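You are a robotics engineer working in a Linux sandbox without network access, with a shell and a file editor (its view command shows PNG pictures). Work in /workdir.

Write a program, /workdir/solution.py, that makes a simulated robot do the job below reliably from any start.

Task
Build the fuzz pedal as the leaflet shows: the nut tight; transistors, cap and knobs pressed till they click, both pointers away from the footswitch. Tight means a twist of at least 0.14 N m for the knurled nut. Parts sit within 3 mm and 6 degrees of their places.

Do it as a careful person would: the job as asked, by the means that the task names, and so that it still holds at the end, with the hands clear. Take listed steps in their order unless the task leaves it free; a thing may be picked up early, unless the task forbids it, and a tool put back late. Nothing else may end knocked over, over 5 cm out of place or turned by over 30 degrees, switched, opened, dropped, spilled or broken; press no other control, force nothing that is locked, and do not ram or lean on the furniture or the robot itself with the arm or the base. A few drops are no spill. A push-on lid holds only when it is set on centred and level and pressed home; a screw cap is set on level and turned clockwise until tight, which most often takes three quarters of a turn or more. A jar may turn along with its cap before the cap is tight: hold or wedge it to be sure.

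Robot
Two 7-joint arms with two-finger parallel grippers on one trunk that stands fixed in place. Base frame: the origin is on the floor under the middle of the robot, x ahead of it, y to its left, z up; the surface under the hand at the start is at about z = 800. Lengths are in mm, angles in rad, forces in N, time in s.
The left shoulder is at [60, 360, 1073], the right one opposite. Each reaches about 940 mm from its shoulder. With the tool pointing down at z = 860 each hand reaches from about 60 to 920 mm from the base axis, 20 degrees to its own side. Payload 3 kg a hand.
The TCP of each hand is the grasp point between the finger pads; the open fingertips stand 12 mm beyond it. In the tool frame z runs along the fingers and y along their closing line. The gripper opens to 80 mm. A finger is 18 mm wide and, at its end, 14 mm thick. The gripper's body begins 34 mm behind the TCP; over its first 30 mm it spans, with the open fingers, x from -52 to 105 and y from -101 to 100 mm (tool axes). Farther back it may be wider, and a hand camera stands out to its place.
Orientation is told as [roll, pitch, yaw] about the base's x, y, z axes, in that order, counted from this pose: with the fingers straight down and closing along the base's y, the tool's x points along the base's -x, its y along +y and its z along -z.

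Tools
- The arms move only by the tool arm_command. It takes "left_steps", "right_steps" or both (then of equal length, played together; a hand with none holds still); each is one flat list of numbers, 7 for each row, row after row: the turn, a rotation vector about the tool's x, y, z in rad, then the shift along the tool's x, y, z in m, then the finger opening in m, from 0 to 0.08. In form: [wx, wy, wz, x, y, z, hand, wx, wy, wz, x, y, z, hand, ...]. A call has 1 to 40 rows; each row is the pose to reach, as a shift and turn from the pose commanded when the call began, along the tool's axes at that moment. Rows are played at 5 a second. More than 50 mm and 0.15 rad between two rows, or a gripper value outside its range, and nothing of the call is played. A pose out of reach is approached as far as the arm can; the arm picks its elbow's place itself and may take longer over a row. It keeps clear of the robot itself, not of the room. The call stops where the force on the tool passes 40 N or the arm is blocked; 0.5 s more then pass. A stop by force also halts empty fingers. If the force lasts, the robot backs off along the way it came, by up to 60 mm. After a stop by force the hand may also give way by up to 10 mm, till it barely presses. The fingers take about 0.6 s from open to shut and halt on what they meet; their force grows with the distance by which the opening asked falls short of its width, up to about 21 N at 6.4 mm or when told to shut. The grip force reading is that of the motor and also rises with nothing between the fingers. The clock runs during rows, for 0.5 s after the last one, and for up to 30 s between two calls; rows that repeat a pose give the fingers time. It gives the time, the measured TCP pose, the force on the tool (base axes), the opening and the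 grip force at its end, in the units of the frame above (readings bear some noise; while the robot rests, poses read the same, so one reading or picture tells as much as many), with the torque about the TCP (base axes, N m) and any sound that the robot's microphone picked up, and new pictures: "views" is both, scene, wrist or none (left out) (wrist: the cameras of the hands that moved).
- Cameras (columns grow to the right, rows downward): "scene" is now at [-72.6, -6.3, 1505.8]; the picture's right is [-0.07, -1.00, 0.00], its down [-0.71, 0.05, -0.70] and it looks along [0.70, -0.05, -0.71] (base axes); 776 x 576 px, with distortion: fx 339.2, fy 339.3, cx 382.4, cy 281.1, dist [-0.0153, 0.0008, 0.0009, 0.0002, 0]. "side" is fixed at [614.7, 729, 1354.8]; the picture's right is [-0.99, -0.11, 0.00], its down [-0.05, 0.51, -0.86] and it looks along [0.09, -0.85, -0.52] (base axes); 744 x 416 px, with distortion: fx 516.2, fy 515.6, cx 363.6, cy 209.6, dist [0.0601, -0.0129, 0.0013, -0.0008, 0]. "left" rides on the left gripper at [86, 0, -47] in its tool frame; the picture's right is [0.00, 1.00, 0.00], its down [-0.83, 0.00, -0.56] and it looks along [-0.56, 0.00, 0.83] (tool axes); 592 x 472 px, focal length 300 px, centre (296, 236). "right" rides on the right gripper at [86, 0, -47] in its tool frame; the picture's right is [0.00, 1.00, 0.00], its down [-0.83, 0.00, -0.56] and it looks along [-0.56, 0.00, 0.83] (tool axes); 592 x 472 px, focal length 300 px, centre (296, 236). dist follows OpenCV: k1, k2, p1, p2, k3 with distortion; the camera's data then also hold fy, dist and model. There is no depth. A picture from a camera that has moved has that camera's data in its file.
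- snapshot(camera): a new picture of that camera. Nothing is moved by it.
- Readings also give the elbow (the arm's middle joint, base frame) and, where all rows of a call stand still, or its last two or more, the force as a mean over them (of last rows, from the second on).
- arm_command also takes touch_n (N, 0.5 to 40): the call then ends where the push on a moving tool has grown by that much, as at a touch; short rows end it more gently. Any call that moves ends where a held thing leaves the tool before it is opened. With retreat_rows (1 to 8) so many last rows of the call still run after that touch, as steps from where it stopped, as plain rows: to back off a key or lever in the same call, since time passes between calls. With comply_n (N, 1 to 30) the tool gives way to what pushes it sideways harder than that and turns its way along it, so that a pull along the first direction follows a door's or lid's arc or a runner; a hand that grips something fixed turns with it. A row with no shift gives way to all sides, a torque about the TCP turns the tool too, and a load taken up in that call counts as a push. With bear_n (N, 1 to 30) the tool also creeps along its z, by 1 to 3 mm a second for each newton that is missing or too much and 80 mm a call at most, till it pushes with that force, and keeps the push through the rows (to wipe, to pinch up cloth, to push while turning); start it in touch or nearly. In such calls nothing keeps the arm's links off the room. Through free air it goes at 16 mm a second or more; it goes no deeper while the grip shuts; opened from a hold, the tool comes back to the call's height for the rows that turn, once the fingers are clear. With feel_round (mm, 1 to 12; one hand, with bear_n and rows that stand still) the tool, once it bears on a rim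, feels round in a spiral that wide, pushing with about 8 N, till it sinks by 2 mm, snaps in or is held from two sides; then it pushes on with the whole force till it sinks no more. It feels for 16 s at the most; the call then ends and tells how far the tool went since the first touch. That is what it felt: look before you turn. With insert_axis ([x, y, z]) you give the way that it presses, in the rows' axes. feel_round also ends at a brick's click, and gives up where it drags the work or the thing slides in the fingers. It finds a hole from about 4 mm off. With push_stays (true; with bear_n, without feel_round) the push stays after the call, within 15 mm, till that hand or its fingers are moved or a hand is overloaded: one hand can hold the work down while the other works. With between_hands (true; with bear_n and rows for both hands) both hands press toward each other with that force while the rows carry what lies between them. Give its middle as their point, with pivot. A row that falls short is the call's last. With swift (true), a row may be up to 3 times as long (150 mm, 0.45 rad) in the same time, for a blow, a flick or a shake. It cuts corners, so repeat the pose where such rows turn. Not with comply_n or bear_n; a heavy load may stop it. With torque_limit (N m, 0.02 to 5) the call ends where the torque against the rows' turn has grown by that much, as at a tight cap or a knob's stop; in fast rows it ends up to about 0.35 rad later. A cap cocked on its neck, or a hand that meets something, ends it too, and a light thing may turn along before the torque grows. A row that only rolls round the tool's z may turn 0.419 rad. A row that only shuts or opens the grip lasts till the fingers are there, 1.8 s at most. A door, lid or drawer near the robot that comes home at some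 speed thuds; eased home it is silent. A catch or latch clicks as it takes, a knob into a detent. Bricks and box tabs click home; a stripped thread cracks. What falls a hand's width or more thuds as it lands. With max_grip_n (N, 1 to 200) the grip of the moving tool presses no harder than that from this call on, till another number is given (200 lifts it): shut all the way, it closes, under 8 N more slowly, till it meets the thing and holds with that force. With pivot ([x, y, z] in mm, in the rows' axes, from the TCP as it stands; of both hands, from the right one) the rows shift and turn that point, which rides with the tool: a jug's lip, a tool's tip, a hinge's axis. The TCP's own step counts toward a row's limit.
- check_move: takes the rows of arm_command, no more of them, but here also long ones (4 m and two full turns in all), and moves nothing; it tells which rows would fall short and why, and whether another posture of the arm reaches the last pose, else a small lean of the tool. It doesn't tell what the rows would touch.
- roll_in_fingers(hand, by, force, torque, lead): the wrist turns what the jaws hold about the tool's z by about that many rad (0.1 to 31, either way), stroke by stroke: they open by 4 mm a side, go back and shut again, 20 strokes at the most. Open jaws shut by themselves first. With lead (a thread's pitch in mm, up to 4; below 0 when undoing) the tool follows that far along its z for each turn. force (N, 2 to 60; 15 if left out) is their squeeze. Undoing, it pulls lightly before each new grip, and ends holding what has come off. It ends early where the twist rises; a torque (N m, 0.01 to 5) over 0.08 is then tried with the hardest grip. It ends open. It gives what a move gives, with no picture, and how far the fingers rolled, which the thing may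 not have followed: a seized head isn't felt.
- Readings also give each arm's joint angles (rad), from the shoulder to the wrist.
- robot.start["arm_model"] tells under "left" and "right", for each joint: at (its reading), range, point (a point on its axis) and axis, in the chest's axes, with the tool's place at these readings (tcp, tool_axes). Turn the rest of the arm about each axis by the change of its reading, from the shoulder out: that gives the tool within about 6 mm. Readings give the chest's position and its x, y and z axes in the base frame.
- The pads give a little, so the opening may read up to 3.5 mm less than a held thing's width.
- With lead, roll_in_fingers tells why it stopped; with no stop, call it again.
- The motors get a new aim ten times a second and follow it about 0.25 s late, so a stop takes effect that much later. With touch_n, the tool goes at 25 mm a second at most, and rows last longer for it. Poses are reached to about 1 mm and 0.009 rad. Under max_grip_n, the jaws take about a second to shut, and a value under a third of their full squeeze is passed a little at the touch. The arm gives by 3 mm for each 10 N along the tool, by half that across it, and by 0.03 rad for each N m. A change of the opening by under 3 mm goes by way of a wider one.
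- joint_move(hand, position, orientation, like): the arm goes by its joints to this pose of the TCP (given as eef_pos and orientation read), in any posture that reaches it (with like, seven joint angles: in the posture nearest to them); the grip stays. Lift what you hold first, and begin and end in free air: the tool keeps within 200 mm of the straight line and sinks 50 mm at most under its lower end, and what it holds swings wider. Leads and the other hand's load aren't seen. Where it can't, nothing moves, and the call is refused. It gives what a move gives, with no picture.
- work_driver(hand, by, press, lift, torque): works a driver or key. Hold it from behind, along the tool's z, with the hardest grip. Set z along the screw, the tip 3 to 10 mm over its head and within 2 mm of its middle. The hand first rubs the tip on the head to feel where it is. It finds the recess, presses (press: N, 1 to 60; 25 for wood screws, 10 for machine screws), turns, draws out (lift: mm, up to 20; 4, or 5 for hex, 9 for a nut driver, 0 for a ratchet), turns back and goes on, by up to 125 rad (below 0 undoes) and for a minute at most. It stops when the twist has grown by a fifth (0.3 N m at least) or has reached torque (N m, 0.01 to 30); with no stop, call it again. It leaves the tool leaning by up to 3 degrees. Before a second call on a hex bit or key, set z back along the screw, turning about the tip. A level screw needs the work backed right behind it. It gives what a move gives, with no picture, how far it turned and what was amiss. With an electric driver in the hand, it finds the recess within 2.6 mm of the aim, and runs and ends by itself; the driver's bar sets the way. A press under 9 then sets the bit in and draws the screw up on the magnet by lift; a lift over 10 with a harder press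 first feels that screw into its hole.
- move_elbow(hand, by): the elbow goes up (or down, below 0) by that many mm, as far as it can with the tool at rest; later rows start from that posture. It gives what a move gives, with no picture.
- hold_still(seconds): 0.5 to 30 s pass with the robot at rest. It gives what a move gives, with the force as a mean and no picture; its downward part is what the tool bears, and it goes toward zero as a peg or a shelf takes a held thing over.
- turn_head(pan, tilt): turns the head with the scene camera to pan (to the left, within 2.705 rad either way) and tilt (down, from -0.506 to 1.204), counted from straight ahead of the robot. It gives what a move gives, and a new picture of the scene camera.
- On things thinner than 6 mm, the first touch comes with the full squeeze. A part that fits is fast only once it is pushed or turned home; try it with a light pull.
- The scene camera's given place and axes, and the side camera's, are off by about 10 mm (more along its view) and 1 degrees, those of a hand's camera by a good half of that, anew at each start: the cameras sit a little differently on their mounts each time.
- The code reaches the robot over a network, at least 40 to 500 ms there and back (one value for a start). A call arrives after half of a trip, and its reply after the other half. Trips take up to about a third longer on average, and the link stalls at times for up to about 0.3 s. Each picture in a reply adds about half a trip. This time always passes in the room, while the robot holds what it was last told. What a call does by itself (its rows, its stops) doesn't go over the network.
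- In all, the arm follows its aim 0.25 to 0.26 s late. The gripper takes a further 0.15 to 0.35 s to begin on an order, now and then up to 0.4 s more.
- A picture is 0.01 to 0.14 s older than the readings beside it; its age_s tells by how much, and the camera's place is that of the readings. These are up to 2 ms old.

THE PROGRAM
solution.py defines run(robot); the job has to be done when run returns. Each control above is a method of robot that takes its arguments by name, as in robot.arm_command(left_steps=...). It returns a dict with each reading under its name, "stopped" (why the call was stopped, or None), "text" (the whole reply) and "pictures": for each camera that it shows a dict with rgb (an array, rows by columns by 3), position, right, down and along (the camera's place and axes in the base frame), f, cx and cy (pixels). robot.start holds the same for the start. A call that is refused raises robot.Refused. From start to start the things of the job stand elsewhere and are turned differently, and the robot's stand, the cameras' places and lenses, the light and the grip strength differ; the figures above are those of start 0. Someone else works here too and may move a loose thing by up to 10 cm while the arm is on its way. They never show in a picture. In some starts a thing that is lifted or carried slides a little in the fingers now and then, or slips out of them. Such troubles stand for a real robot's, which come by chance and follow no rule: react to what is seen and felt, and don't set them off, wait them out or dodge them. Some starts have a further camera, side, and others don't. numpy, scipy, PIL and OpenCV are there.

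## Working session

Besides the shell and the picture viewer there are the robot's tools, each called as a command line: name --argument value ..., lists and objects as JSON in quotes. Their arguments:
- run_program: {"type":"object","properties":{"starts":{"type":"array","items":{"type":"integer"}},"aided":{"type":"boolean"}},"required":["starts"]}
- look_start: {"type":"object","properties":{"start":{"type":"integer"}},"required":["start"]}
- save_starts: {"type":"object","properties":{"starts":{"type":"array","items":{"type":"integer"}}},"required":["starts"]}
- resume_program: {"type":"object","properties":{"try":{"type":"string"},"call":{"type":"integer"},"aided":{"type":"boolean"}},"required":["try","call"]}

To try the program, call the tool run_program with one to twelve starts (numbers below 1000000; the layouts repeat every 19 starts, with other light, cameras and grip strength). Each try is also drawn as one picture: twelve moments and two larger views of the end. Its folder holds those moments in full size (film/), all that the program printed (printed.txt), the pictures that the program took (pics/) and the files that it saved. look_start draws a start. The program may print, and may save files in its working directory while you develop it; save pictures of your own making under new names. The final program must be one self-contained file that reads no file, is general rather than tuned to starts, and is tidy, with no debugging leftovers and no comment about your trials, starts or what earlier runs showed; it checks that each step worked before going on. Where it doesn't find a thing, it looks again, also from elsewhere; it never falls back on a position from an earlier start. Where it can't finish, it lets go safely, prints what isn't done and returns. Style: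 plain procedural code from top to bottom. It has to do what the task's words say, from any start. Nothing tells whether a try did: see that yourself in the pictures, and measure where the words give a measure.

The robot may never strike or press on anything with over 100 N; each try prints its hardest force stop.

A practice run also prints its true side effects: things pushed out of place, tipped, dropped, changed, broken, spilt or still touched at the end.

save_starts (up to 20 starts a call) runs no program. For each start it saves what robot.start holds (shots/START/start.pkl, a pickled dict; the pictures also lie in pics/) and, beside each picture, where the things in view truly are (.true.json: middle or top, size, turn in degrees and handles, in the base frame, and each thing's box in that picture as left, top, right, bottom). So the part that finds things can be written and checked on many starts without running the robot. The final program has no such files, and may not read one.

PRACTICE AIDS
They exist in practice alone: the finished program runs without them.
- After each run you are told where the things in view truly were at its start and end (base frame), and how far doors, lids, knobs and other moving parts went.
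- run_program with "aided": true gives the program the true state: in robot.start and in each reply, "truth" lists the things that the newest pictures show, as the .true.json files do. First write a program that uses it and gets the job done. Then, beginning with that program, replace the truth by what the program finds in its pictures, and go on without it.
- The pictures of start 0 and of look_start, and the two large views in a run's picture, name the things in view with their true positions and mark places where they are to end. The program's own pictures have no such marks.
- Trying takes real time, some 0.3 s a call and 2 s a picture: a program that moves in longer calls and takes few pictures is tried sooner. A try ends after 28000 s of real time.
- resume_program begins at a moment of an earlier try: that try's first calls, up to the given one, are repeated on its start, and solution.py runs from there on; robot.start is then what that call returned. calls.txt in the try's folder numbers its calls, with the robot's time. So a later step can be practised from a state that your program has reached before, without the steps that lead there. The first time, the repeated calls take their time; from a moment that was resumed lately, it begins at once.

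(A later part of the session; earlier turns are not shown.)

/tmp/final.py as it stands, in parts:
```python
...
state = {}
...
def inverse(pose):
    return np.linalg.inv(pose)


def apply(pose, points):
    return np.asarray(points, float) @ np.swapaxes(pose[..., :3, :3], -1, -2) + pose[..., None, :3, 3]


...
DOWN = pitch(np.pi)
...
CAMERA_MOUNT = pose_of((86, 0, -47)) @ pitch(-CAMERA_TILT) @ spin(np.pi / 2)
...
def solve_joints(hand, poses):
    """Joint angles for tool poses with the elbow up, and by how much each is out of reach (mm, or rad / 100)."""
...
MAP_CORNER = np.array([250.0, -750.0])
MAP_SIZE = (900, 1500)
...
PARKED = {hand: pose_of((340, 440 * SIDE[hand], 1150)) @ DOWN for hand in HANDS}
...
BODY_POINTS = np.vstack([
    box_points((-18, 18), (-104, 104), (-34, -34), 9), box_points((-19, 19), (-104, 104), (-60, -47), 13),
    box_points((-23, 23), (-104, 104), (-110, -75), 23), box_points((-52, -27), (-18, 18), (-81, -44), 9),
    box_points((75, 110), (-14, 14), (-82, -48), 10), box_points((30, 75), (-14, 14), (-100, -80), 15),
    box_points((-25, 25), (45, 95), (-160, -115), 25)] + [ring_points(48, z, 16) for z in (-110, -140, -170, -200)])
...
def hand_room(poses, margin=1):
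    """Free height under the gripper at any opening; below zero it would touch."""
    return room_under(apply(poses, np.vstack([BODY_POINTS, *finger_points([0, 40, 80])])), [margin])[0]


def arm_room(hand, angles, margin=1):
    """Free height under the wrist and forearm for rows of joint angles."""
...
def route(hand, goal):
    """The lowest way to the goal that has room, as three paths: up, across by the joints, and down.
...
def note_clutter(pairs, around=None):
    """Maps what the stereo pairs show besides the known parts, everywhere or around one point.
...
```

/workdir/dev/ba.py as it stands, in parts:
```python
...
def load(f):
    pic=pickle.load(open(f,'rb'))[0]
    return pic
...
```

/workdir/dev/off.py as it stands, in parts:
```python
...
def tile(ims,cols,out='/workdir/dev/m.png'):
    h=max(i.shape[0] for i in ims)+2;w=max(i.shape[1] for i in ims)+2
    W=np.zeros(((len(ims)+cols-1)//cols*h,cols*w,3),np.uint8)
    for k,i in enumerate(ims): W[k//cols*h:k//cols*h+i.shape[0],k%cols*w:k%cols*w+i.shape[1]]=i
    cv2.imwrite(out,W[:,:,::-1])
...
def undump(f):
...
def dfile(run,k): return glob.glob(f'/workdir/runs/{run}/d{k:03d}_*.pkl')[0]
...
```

View /workdir/runs/040_start235/film.png

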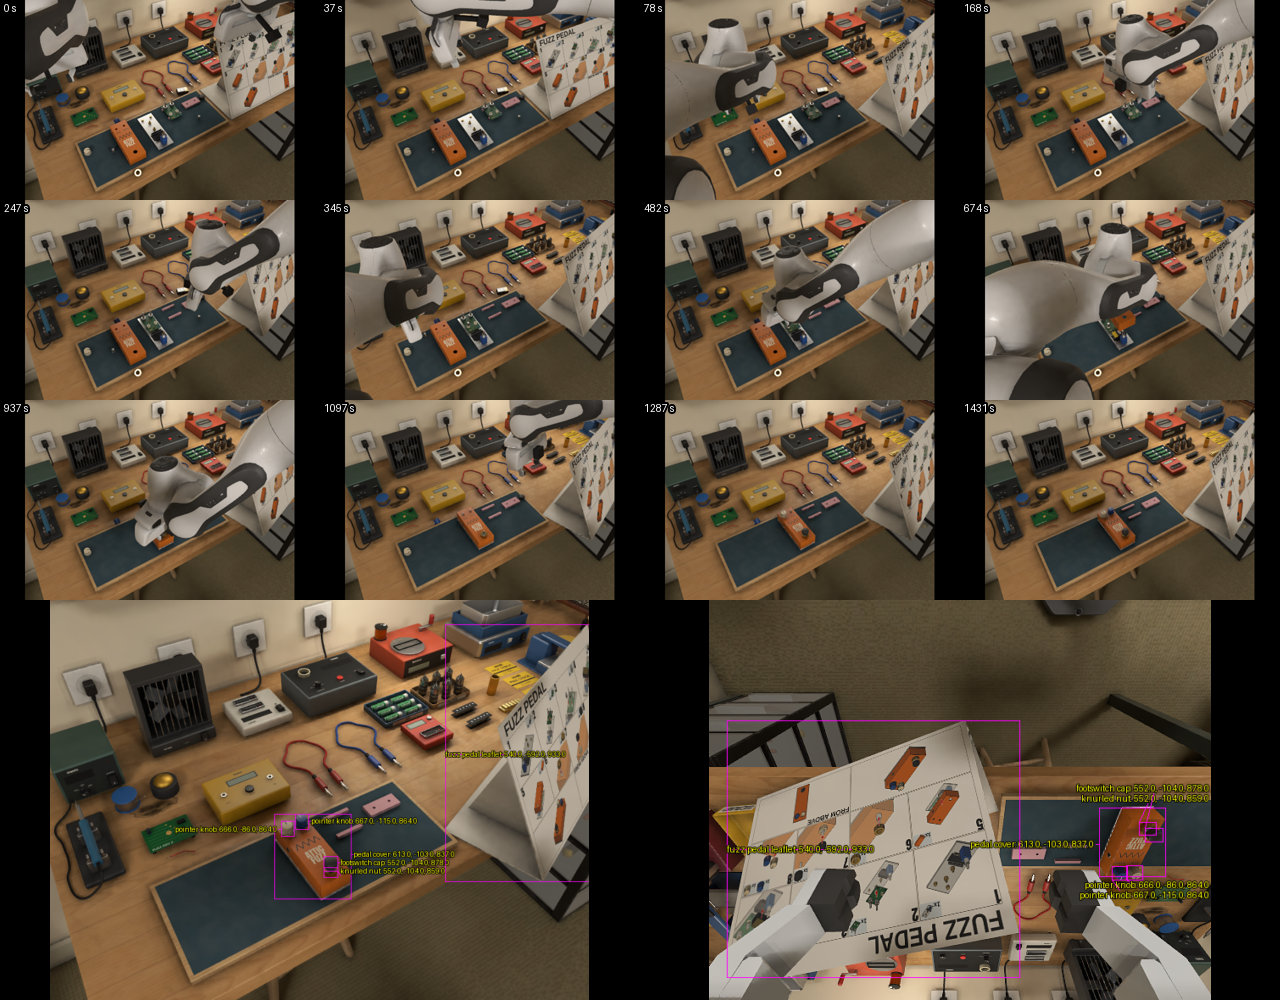

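```bash
cd /workdir && grep -v ' spot \|dump\|roll\|peck\|21.5' runs/040_start235/log.txt | sed 's/np.float64//g; s/  */ /g' | cut -c1-125 | awk '$1<620 || ($1>1040 && $1<1180)'; sed -n '1,/^def modelled_heights/p' src/30_survey.py
```

```text
51 elbow right [-13. 62. 7.] [-11. 53. 5.] 1.0 1.2 [-0.48 0.35 0.73] [-0.41 0.33 0.65]
86 elbow left [-27. -73. 18.] [-15. -43. 6.] 0.3 1.4 [-0.16 0.74 0.66] [0.03 0.67 0.4 ]
102 survey [('base', 615, -100, 846, 0), ('cove', 615, 5, 829, 0), ('boar', 660, -200, 840, 0), ('blue', 728, -5, 813, 39), (
137 elbow left [ 15. -84. 8.] [ 14. -73. 6.] 0.3 1.2 [ 0.06 -0.91 -0.24] [ 0.01 -0.9 -0.21]
149 locate base [615. -99.9 845.9] tilt 0 yaw -0.1 [ 0.76 0.92 4397.28] off [-0.3 0.1 -0. ] 
149 later [0.1 0.1 0.9 0. 5.6 0.3 0.2 5.3]
149 STEP fit_part board 0
176 locate board [ 659.7 -199.9 839.8] tilt 0 yaw -0.1 [ 0.77 0.8 2002.06] off [0.1 0.1 0. ] 
176 plan board ('right', 'seat', 0.0, 48.2, 62, 0)
189 elbow right [-23. 86. 16.] [-14. 51. 6.] 0.7 1.3 [-0.39 0.54 0.71] [-0.16 0.47 0.45]
191 over board [ 0.62 0.7 298.63 0.2 ] 0.45
197 down None 1.53
200 grip right 48.2 47.4 21.8
206 elbow right [-25. 57. 8.] [-18. 41. 4.] 0.4 1.2 [-0.01 0.57 0.47] [0.1 0.54 0.34]
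208 in hand [-0.32 -0.31 -1.19] [-0.1 -0.2 -0.3] [0.63 0.4 0.36 0.4 0.37] 47.4 [647. -98.9 870.9] 
215 lowered stopped in row 15 TOUCH [ 0.27 -0.6 0.93] 
234 assembly 0.75 [ 0.2 0.1 -0.3] [615.2 -99.8 812. ] -0.0 1 
234 inspect board [ 0.5 -0.6 0. ] [ 0.2 0.5 -0.1] [ 0.72 0.81 1878.66 0.09] True 
234 STEP fit_part transistor 1 0
249 locate transistor 1 [ 580. -268. 819.9] tilt 0 yaw -17.8 [ 0.75 0.79 201.13] off [-0.2 0.1 0. ] 
249 plan transistor 1 ('right', 'seat', 0.1, 9.2, 23, 0)
258 over transistor 1 [ 0.71 0.76 49.47 0. ] 0.45
264 down None 1.03
268 grip right 9.2 8.9 23.1
280 in hand [-0.06 -0.04 -0.52] [ 0. -0.7 0. ] [0.48 0.36 0.3 0.26 0.52] 8.9 [632.8 -86.3 858.8] 
287 lowered None [0.12 0.21 0.37] 
300 assembly 0.78 [-0.1 -0. -0.7] [615.1 -99.9 812. ] -0.1 1 
300 inspect board [ 0.5 -0.1 -0.2] [-0. 0.6 -1.3] [ 0.71 0.8 1781.46 0.02] True 
300 inspect transistor 1 [ 0.1 -0.4 0.5] [ 0.8 -0.9 -164.3] [ 0.61 0.78 166.55 0. ] True 
300 STEP fit_part transistor 2 0
306 elbow right [14. 71. 6.] [12. 58. 4.] 0.4 1.1 [ 0.01 -0.9 -0.21] [-0.04 -0.89 -0.17]
327 elbow left [ -60. -115. 42.] [-22. -44. 5.] 0.8 1.7 [-0.28 0.8 0.94] [0.13 0.58 0.4 ]
332 locate transistor 2 [606.3 44.2 818.8] tilt 41 yaw -25.2 [ 0.17 0.02 -62.48] off [ -4.8 -15.9 -1.2] 
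362 locate transistor 2 [687.8 57.4 817.3] tilt 95 yaw -104.9 [ 0.77 0.73 162.07] off [0.5 0.3 0. ] 
362 plan transistor 2 ('left', 'pass', 3.2, 4.2, 10, 10)
371 over transistor 2 [ 0.67 0.83 48.74 0.69] 0.54
377 down None 1.32
380 grip left 4.2 3.3 23.2
382 meeting [ 615. -28.61 1014.29 0. -0. -0. ] 0.1 0.0
399 offered [[-0.02, 0.0, 1.0], [1.93, 0.12, 0.45]] [ 0.62 0.72 127.93 0.02]
407 taking None 1.03
411 grip right 9.2 8.8 14.1
421 elbow left [-39. 94. 11.] [-21. 58. 4.] 0.4 1.2 [-0.68 -0.92 0.29] [-0.53 -0.89 0.18]
425 elbow right [ 32. -74. 13.] [ 17. -40. 4.] 1.3 1.3 [ 1. 0.52 -0.65] [ 0.76 0.45 -0.38]
426 in hand [-0.09 -0.02 -0.91] [ 0. 0.6 -0. ] [0.48 0.32 0.29 0.38 0.44] 8.8 [ 631.5 -113.8 860.6] 
432 lowered stopped in row 4 (TOUCH [0.42 0.87 2.85] 
467 assembly 0.77 [-0.1 -0.1 -0.6] [615. -99.9 812. ] -0.1 1 
467 inspect board [ 0.1 -0.2 -0.2] [-0. 0.4 0.4] [ 0.72 0.81 1762.57 0.03] True 
467 inspect transistor 1 [-0.2 0.1 0.2] [ -0.1 -0.4 -152.5] [ 0.64 0.83 187.02 0. ] True 
467 inspect transistor 2 [-0.5 0.8 -0. ] [ -5. -4.3 -107.3] [ 0.64 0.75 163.16 0. ] True 
467 STEP press_home transistor 2 0
467 press ('transistor 1', 'transistor 2') right (array([[0. , 0.76]]), 1.727713517141165e-07)
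481 heard: snap, snap
481 pressed stopped in row 33 TOUCH [ 1.24 -0.23 -8.34] [0.4, -1.0, 2.0]
499 elbow right [ 44. -92. 21.] [ 20. -43. 5.] 0.6 1.5 [ 1.24 0.52 -0.84] [ 0.89 0.4 -0.46]
500 assembly 0.77 [ 0.1 0.2 -0.4] [615.2 -99.7 812. ] -0.0 1 
500 inspect board [ 0.4 0.2 -0.2] [-0.1 0.5 -0. ] [ 0.71 0.8 1686.89 0.05] True 
500 inspect transistor 1 [-0.8 -1.2 -4.9] [ -6.5 -2.3 -148.8] [ 0.66 0.78 171.24 0. ] True 
500 inspect transistor 2 [-1.7 0.3 -4.4] [ -8.3 5. -95.7] [ 0.68 0.69 157.21 0. ] False 
500 STEP look_again transistor 2 0
515 assembly 0.75 [ 0. -0.1 -0.5] [615.2 -99.8 812. ] 0.1 1 
515 inspect board [ 0.4 0.2 -0.1] [-0.1 0.6 -0.1] [ 0.71 0.8 1719.74 0.12] True 
515 inspect transistor 2 [-1.2 -1.2 -4.6] [-6.7 6.7 7.7] [ 0.63 0.67 138.27 0. ] False 
515 STEP fit_part battery 0
530 locate battery [ 739.2 -306.2 808. ] tilt 0 yaw -108.8 [ 0.61 0.69 611.39] off [0.5 0.2 0. ] 
530 plan battery ('right', 'seat', 0.9, 48.3, 62, 7)
540 over battery [ 0.7 0.73 193.52 0. ] 0.37
545 down stopped in row 2 (TOUCH 6.51
551 down stopped in row 8 (TOUCH 5.12
553 STEP fit_part battery 1
567 locate battery [ 739. -306.3 807.9] tilt 0 yaw -109.0 [ 0.61 0.68 593.61] off [-0.3 -0.1 -0. ] 
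581 assembly 0.76 [-0. -0. -0.5] [615.2 -99.9 812. ] -0.0 1 
581 inspect board [ 0.3 0.3 -0.5] [0.1 0.7 0.2] [ 0.71 0.79 1684.34 0. ] True 
581 plan battery ('right', 'seat', 3.5, 48.3, 54, 8)
587 over battery [ 0.69 0.74 193.9 0. ] 0.26
593 down None 1.26
596 grip right 48.3 48.0 21.7
607 in hand [-0.25 -0.24 -0.06] [ 0.2 -1.1 -0.5] [0.67 0.68 0.29 0.59 0.68] 48.0 [587.5 -98.8 848.8] 
614 lowered stopped in row 11 TOUCH [-0.06 -0.49 0.42] 
1072 assembly 0.67 [ 0.6 -0.3 -0.1] [ 616.4 -101.4 812. ] 0.1 1 
1072 inspect nut [-0.6 0.7 -6.4] [ 0.4 1.8 -6.2] [ 0.82 0.46 222.83 0.46] True 
1072 STEP fit_part cap 0
1090 elbow right [-5. 64. 9.] [-3. 43. 4.] 0.4 1.3 [-0.44 0.51 0.57] [-0.29 0.47 0.39]
1093 locate cap [ 661.6 -345.6 818.3] tilt 0 yaw 0.3 [ 0.68 0.8 319.98] off [ 0.5 0.4 -0. ] 
1093 plan cap ('right', 'seat', 0.4, 22, 32, 0)
1103 over cap [ 0.7 0.74 75.61 0. ] 0.23
1109 down None 1.19
1112 grip right 22 21.3 21.2
1121 in hand [-0.19 0.16 0.71] [-0. -0.8 -0. ] [0.61 0.7 0.3 0.47 0.5 ] 21.3 [ 556.8 -101.1 900.6] 
1129 lowered stopped in row 13 TOUCH [ 0.25 -0.08 -0.41] 
1131 heard: snap
1131 pressed stopped in row 9 (TOUCH [ 0.19 0.13 -1.7 ]
1149 elbow right [-25. 55. 7.] [-21. 44. 5.] 0.7 1.2 [-0.19 0.36 0.65] [-0.1 0.34 0.55]
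1149 assembly 0.54 [-3.9 -0.7 1.8] [ 612.5 -102.1 812. ] 1.8 4 
1149 inspect cap [0.5 0. 0.5] [ -28.4 3.6 -120.9] [ 0.42 0.62 152.44 0. ] False 
1149 STEP look_again cap 0
1170 assembly 0.57 [-0.2 -0.1 1.8] [ 612.4 -102.2 812. ] 1.7 4 
1170 inspect cap [ 0.2 -0.3 -1.2] [-0.3 -0.4 3.8] [ 0.8 0.7 310.36 0. ] True 
1170 STEP fit_part cream knob 0


# ---------------------------------------------------------------- cameras and the bench

def camera(view):
    return view['given'] @ state['correction'][view['hand']]


def project(view, points):
    local = apply(inverse(camera(view)), points)
    return (local / np.maximum(local[..., 2:], 1.0) @ view['lens'].T)[..., :2]


def open_pixels(view):
    """Mask of the pixels that the hand's own fingers leave free."""
    mask = np.full(view['rgb'].shape[:2], 255, np.uint8)
    half = view['opening'] / 2
    boxes = (((-9, 9), (half, half + 15), (-5.5, TIP)), ((-11, 11), (half + 6, half + 28), (-45, -4.5)))
    for box, mirror in itertools.product(boxes, (1, -1)):
        corners = apply(view['given'] @ inverse(CAMERA_MOUNT), box_points(*box, 99) * [1, mirror, 1])
        cv2.fillConvexPoly(mask, cv2.convexHull(project(view, corners).round().astype(np.int32)), 0)
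    return cv2.erode(mask, disc(2), borderValue=0)


def flatten(view, image, plane, size, step):
    """The image as it lies on a plane: rows run along the plane's x, columns along its y."""
    local = inverse(camera(view)) @ plane
    warp = view['lens'] @ np.c_[local[:3, 1] * step, local[:3, 0] * step, local[:3, 3]]
    return cv2.warpPerspective(image, warp, size[::-1], flags=cv2.WARP_INVERSE_MAP | cv2.INTER_LINEAR)


def calibrate(views):
    """Finds how each camera sits on its mount, from features that several pictures share."""
    plane, step = pose_of((450, -480, MAT_Z)), 0.9
    sift = cv2.SIFT_create(nfeatures=900, contrastThreshold=0.02)
    for view in views:
        if 'features' not in view:
            grey = flatten(view, cv2.cvtColor(view['rgb'], cv2.COLOR_RGB2GRAY), plane, (680, 1070), step)
            mask = cv2.erode(flatten(view, open_pixels(view), plane, (680, 1070), step), disc(8))
            spots, words = sift.detectAndCompute(grey, mask)
            places = apply(plane, np.reshape([(s.pt[1] - 0.25, s.pt[0] - 0.25, 0) for s in spots], (-1, 3)) * step)
            view['features'] = places, unit(apply(inverse(camera(view)), places)), words
    matches = []
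    for (i, first), (j, second) in itertools.combinations(enumerate(views), 2):
        (places, rays, words), (places2, rays2, words2) = first['features'], second['features']
        if min(len(places), len(places2)) > 10:
            matches += [(i, j, *rays[a.queryIdx], *rays2[a.trainIdx]) for a, b in cv2.BFMatcher().knnMatch(words, words2, k=2)
                        if a.distance < 0.7 * b.distance and np.linalg.norm(places[a.queryIdx] - places2[a.trainIdx]) < 60]
    matches = np.reshape(matches, (-1, 8))
    i, j = matches[:, :2].astype(int).T
    given = np.array([view['given'] for view in views])
    which = [HANDS.index(view['hand']) for view in views]

    def corrections(x):
        return pose_of(x.reshape(2, 6)[:, :3], x.reshape(2, 6)[:, 3:] / 500)

    def residuals(x):
        cameras = given @ corrections(x)[which]
        a = (cameras[i, :3, :3] @ matches[:, 2:5, None])[..., 0]
        b = (cameras[j, :3, :3] @ matches[:, 5:8, None])[..., 0]
        base = cameras[j, :3, 3] - cameras[i, :3, 3]
        scale = np.sqrt(np.sum(np.cross(base, a) ** 2 + np.cross(base, b) ** 2, 1)) + 1e-6
        return np.r_[300 * np.sum(np.cross(a, b) * base, 1) / scale, 0.03 * x]

    x = np.zeros(12)
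    for spread in (4, 1, 0.3):
        x = least_squares(residuals, x, loss='cauchy', f_scale=spread, max_nfev=15).x
    state['correction'] = dict(zip(HANDS, corrections(x)))


def depth_points(pair):
    """Points on the surfaces that both pictures of a stereo pair show."""
    first, second = (camera(view) for view in pair)
    across = second[:3, 3] - first[:3, 3]
    baseline = np.linalg.norm(across)
    down = unit(np.cross(first[:3, 2], across))
    axes = pose_of(first[:3, 3], Rotation.from_matrix(np.c_[across / baseline, down, np.cross(across / baseline, down)]).as_rotvec())
    lens, (rows, columns), reach = pair[0]['lens'], pair[0]['rgb'].shape[:2], 128
    images, masks = [], []
    for view in pair:
        warp = view['lens'] @ camera(view)[:3, :3].T @ axes[:3, :3] @ inverse(lens) @ [[1, 0, -reach], [0, 1, 0], [0, 0, 1]]
        flags = cv2.WARP_INVERSE_MAP | cv2.INTER_LINEAR
        image = np.log(cv2.GaussianBlur(view['rgb'].astype(np.float32), (0, 0), 0.7) + 12)
        image = np.clip((image - 2.5) * 82, 0, 255).astype(np.uint8)
        images.append(cv2.warpPerspective(image, warp, (columns + reach, rows), flags=flags))
        masks.append(cv2.warpPerspective(cv2.erode(open_pixels(view), disc(5)), warp, (columns + reach, rows), flags=flags) > 250)
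    matcher = cv2.StereoSGBM_create(0, reach, 5, P1=600, P2=4000, disp12MaxDiff=1, uniquenessRatio=12, speckleWindowSize=120,
                                    speckleRange=1, mode=cv2.STEREO_SGBM_MODE_HH)
    shift = matcher.compute(*images) / 16
    v, u = np.nonzero((shift > 4) & masks[0])
    seen = masks[1][v, np.maximum(u - shift[v, u].astype(int), 0)]
    v, u = v[seen], u[seen]
    rays = np.c_[u - reach, v, np.ones(len(u))] @ inverse(lens).T
    return apply(axes, rays * (lens[0, 0] * baseline / shift[v, u])[:, None])


def sensed_layer(pair):
    """Height map of one stereo pair in cells of 2 mm, a little low where it is unsure; 0 where it shows nothing."""
    if 'layer' not in pair[0]:
        points, eye = depth_points(pair), camera(pair[0])[:3, 3]
        distance = np.linalg.norm(points - eye, axis=1)
        layer = np.zeros(np.floor_divide(MAP_SIZE, 2), np.float32)
        lowered = np.where(distance > pair[0]['nearest'], points[:, 2] - (distance / 190) ** 2, 0)
        np.maximum.at(layer, tuple(index // 2 for index in cells(points)), lowered)
        pair[0]['layer'] = cv2.morphologyEx(layer, cv2.MORPH_CLOSE, disc(1))
    return pair[0]['layer']


def modelled_heights(names):
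```

```bash
cd /workdir && cat dev/t_leaf.py | head -40; python3 - <<'E'
import json,glob
for f in glob.glob('/workdir/shots/7/pics/*.true.json'):
    for x in json.load(open(f))['things']:
        if 'leaflet' in x['name']: print(x)
E
awk '$2<80' runs/040_start235/calls.txt | awk '{printf "%s:%s%s ",$1,$2,substr($4,1,1)}'; ls runs/040_start235/pics | head -70 | tr '\n' ' '
```

```text
exec(open('/workdir/dev/off.py').read())
ims=[]
for n in range(19):
    best=None
    for f in glob.glob(f'/workdir/shots/{n}/pics/*.true.json'):
        for t in json.load(open(f))['things']:
            if 'leaflet' in t['name'] and t.get('box'):
                b=t.get('box') or t.get('box_px'); a=(b[2]-b[0])*(b[3]-b[1])
                if best is None or a>best[0]: best=(a,f,b)
    if best is None: print('none',n); continue
    a,f,b=best
    im=cv2.imread(f.replace('.true.json','.png'))[:,:,::-1]
    b=[int(max(0,x)) for x in b]
    c=im[b[1]:b[3],b[0]:b[2]]; s=min(380/c.shape[1],270/c.shape[0])
    ims.append(cv2.resize(c,None,fx=s,fy=s,interpolation=cv2.INTER_CUBIC))
tile(ims,4)
{'name': 'fuzz pedal leaflet', 'centre': [615.0, -585.0, 933.0], 'size': [420.0, 193.0, 265.0], 'yaw': -90.0, 'tilt': 0, 'foot_top_z': [800.0, 1065.0], 'box': [88, 124, 352, 425]}
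{'name': 'fuzz pedal leaflet', 'centre': [615.0, -585.0, 933.0], 'size': [420.0, 193.0, 265.0], 'yaw': -90.0, 'tilt': 0, 'foot_top_z': [800.0, 1065.0], 'box': [145, 9, 358, 274]}
{'name': 'fuzz pedal leaflet', 'centre': [615.0, -585.0, 933.0], 'size': [420.0, 193.0, 265.0], 'yaw': -90.0, 'tilt': 0, 'foot_top_z': [800.0, 1065.0], 'box': [0, 91, 327, 441]}
{'name': 'fuzz pedal leaflet', 'centre': [615.0, -585.0, 933.0], 'size': [420.0, 193.0, 265.0], 'yaw': -90.0, 'tilt': 0, 'foot_top_z': [800.0, 1065.0], 'box': [0, 291, 29, 331]}
1:1.4a 2:2.4a 3:4.6a 4:6.9a 5:7.2s 6:8.6a 7:8.9s 8:12.8a 9:13.0s 10:14.5a 11:14.8s 12:18.7a 13:18.9s 14:20.4a 15:20.6s 16:26.3a 17:29.1a 18:29.4s 19:31.0a 20:31.3s 21:35.4a 22:35.7s 23:37.2a 24:37.4s 25:41.4a 26:41.6s 27:43.1a 28:43.5s 29:50.0a 30:51.2m 31:51.4s 32:52.9a 33:53.2s 34:57.3a 35:57.5s 36:59.0a 37:59.3s 38:61.5a 39:61.7s 40:63.2a 41:63.5s 42:67.6a 43:67.8s 44:69.3a 45:69.6s 46:73.6a 47:77.8a 48:78.9a 49:79.2s 000_left.json 000_left.png 000_right.json 000_right.png 000_scene.json 000_scene.png 000_side.json 000_side.png 006_left.json 006_left.png 008_left.json 008_left.png 011_left.json 011_left.png 013_left.json 013_left.png 016_left.json 016_left.png 018_left.json 018_left.png 022_right.json 022_right.png 024_right.json 024_right.png 027_right.json 027_right.png 030_right.json 030_right.png 032_right.json 032_right.png 035_right.json 035_right.png 039_right.json 039_right.png 041_right.json 041_right.png 044_right.json 044_right.png 046_right.json 046_right.png 048_right.json 048_right.png 051_right.json 051_right.png 053_right.json 053_right.png 056_right.json 056_right.png 061_left.json 061_left.png 063_left.json 063_left.png 067_left.json 067_left.png 069_left.json 069_left.png 073_left.json 073_left.png 075_left.json 075_left.png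 079_left.json 079_left.png 081_left.json 081_left.png 087_right.json 087_right.png 090_right.json 090_right.png 092_right.json 092_right.png 
```

```bash
cd /workdir && cat > dev/t_x.py <<'E'
exec(open('/workdir/dev/off.py').read())
np.set_printoptions(suppress=True,precision=2)
d=undump(dfile('040_start235',1)); pairs=d['pairs']; mat=state['parts']['mat']
state['parts']={'mat':mat}; state['clutter'][:]=0
print(len(pairs))
note_clutter(pairs[:6]); H=state['clutter'].copy()
poses=[v['given']@inverse(CAMERA_MOUNT) for v in d['views']]
c=np.array([615,-585])
X,Y=np.indices(MAP_SIZE)+MAP_CORNER[:,None,None]
im=cv2.applyColorMap(np.uint8(np.clip((H-800)/280*255,0,255)),cv2.COLORMAP_TURBO)[:,:,::-1].copy()
cv2.rectangle(im,(int(c[1]-210+750),int(c[0]-96-250)),(int(c[1]+210+750),int(c[0]+96-250)),(255,255,255),1)
for x in range(515,735,15): print(x,H[x-250,[750-375,750-385,750-400,750-450,750-520]].round())
def setpose(h,p):
    state['reading'][h+'_eef_pos']=p[:3,3]; state['reading'][h+'_orientation']=Rotation.from_matrix((p@inverse(DOWN))[:3,:3]).as_euler('xyz'); state['reading'][h+'_joint angles']=solve_joints(h,p[None])[0][0]
seq=poses[11:20]+[PARKED['right']]
for i,(a,b) in enumerate(zip(seq[:-1],seq[1:])):
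    setpose('right',a); up,ac,dn=route('right',b); P=np.array([*up,*ac,*dn])
    print(i,a[:3,3].round(),a[:3,2],a[:3,0],'level',round(P[:,2,3].max()),'room',hand_room(P).min().round(),arm_room('right',solve_joints('right',P)[0]).min().round())
    pts=apply(P,BODY_POINTS).reshape(-1,3); low=pts[(pts[:,1]<-372)&(pts[:,2]<1070)&(np.abs(pts[:,0]-615)<100)]
    if len(low): print('   over leaflet',low.min(0).round(),low.max(0).round())
    for p in P: cv2.circle(im,(int(p[1,3]+750),int(p[0,3]-250)),2,(255,255,255),-1)
tile([im[100:800,:700][::-1,::-1]]+[np.vstack([cv2.resize(d['views'][k]['rgb'],None,fx=.5,fy=.5) for k in ks]) for ks in ((10,13,14),(15,16,18))],3)
E
OMP_NUM_THREADS=1 python3 dev/t_x.py
```

```text
14
515 [0. 0. 0. 0. 0.]
530 [  0. 812.   0.   0.   0.]
545 [  0. 841. 818.   0.   0.]
560 [  0. 866. 876. 876. 876.]
575 [  0. 895. 896. 896. 896.]
590 [916. 920. 920. 920. 920.]
605 [  0. 920. 920. 920. 920.]
620 [0. 0. 0. 0. 0.]
635 [0. 0. 0. 0. 0.]
650 [0. 0. 0. 0. 0.]
665 [0. 0. 0. 0. 0.]
680 [0. 0. 0. 0. 0.]
695 [0. 0. 0. 0. 0.]
710 [0. 0. 0. 0. 0.]
725 [0. 0. 0. 0. 0.]
0 [ 662. -128. 1123.] [ 0.44 -0.27 -0.85] [ 0.73 -0.44  0.52] level 1123 room 106.0 176.0
1 [ 640. -238.  957.] [-0.02  0.01 -1.  ] [ 0.81 -0.59 -0.02] level 957 room 105.0 176.0
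   over leaflet [ 563. -379.  989.] [ 574. -372. 1066.]
2 [ 609. -279.  956.] [-0.02  0.02 -1.  ] [ 0.81 -0.59 -0.03] level 958 room 69.0 178.0
   over leaflet [ 515. -392.  989.] [ 667. -372. 1067.]
3 [ 562. -280.  958.] [ 0.02  0.01 -1.  ] [-0.81 -0.59 -0.02] level 958 room 69.0 179.0
   over leaflet [ 599. -379.  991.] [ 608. -374. 1067.]
4 [ 529. -238.  957.] [ 0.02  0.01 -1.  ] [-0.81 -0.59 -0.02] level 965 room 110.0 182.0
5 [ 719. -280.  959.] [ 0.02  0.01 -1.  ] [-0.81 -0.59 -0.02] level 959 room 106.0 163.0
6 [ 690. -237.  956.] [ 0.02  0.01 -1.  ] [-0.81 -0.59 -0.02] level 958 room 106.0 163.0
7 [ 705. -192.  958.] [ 0.01 -0.02 -1.  ] [-0.31  0.95 -0.02] level 958 room 106.0 164.0
8 [ 755. -175.  957.] [ 0.01 -0.02 -1.  ] [-0.31  0.95 -0.02] level 1168 room 109.0 186.0
```

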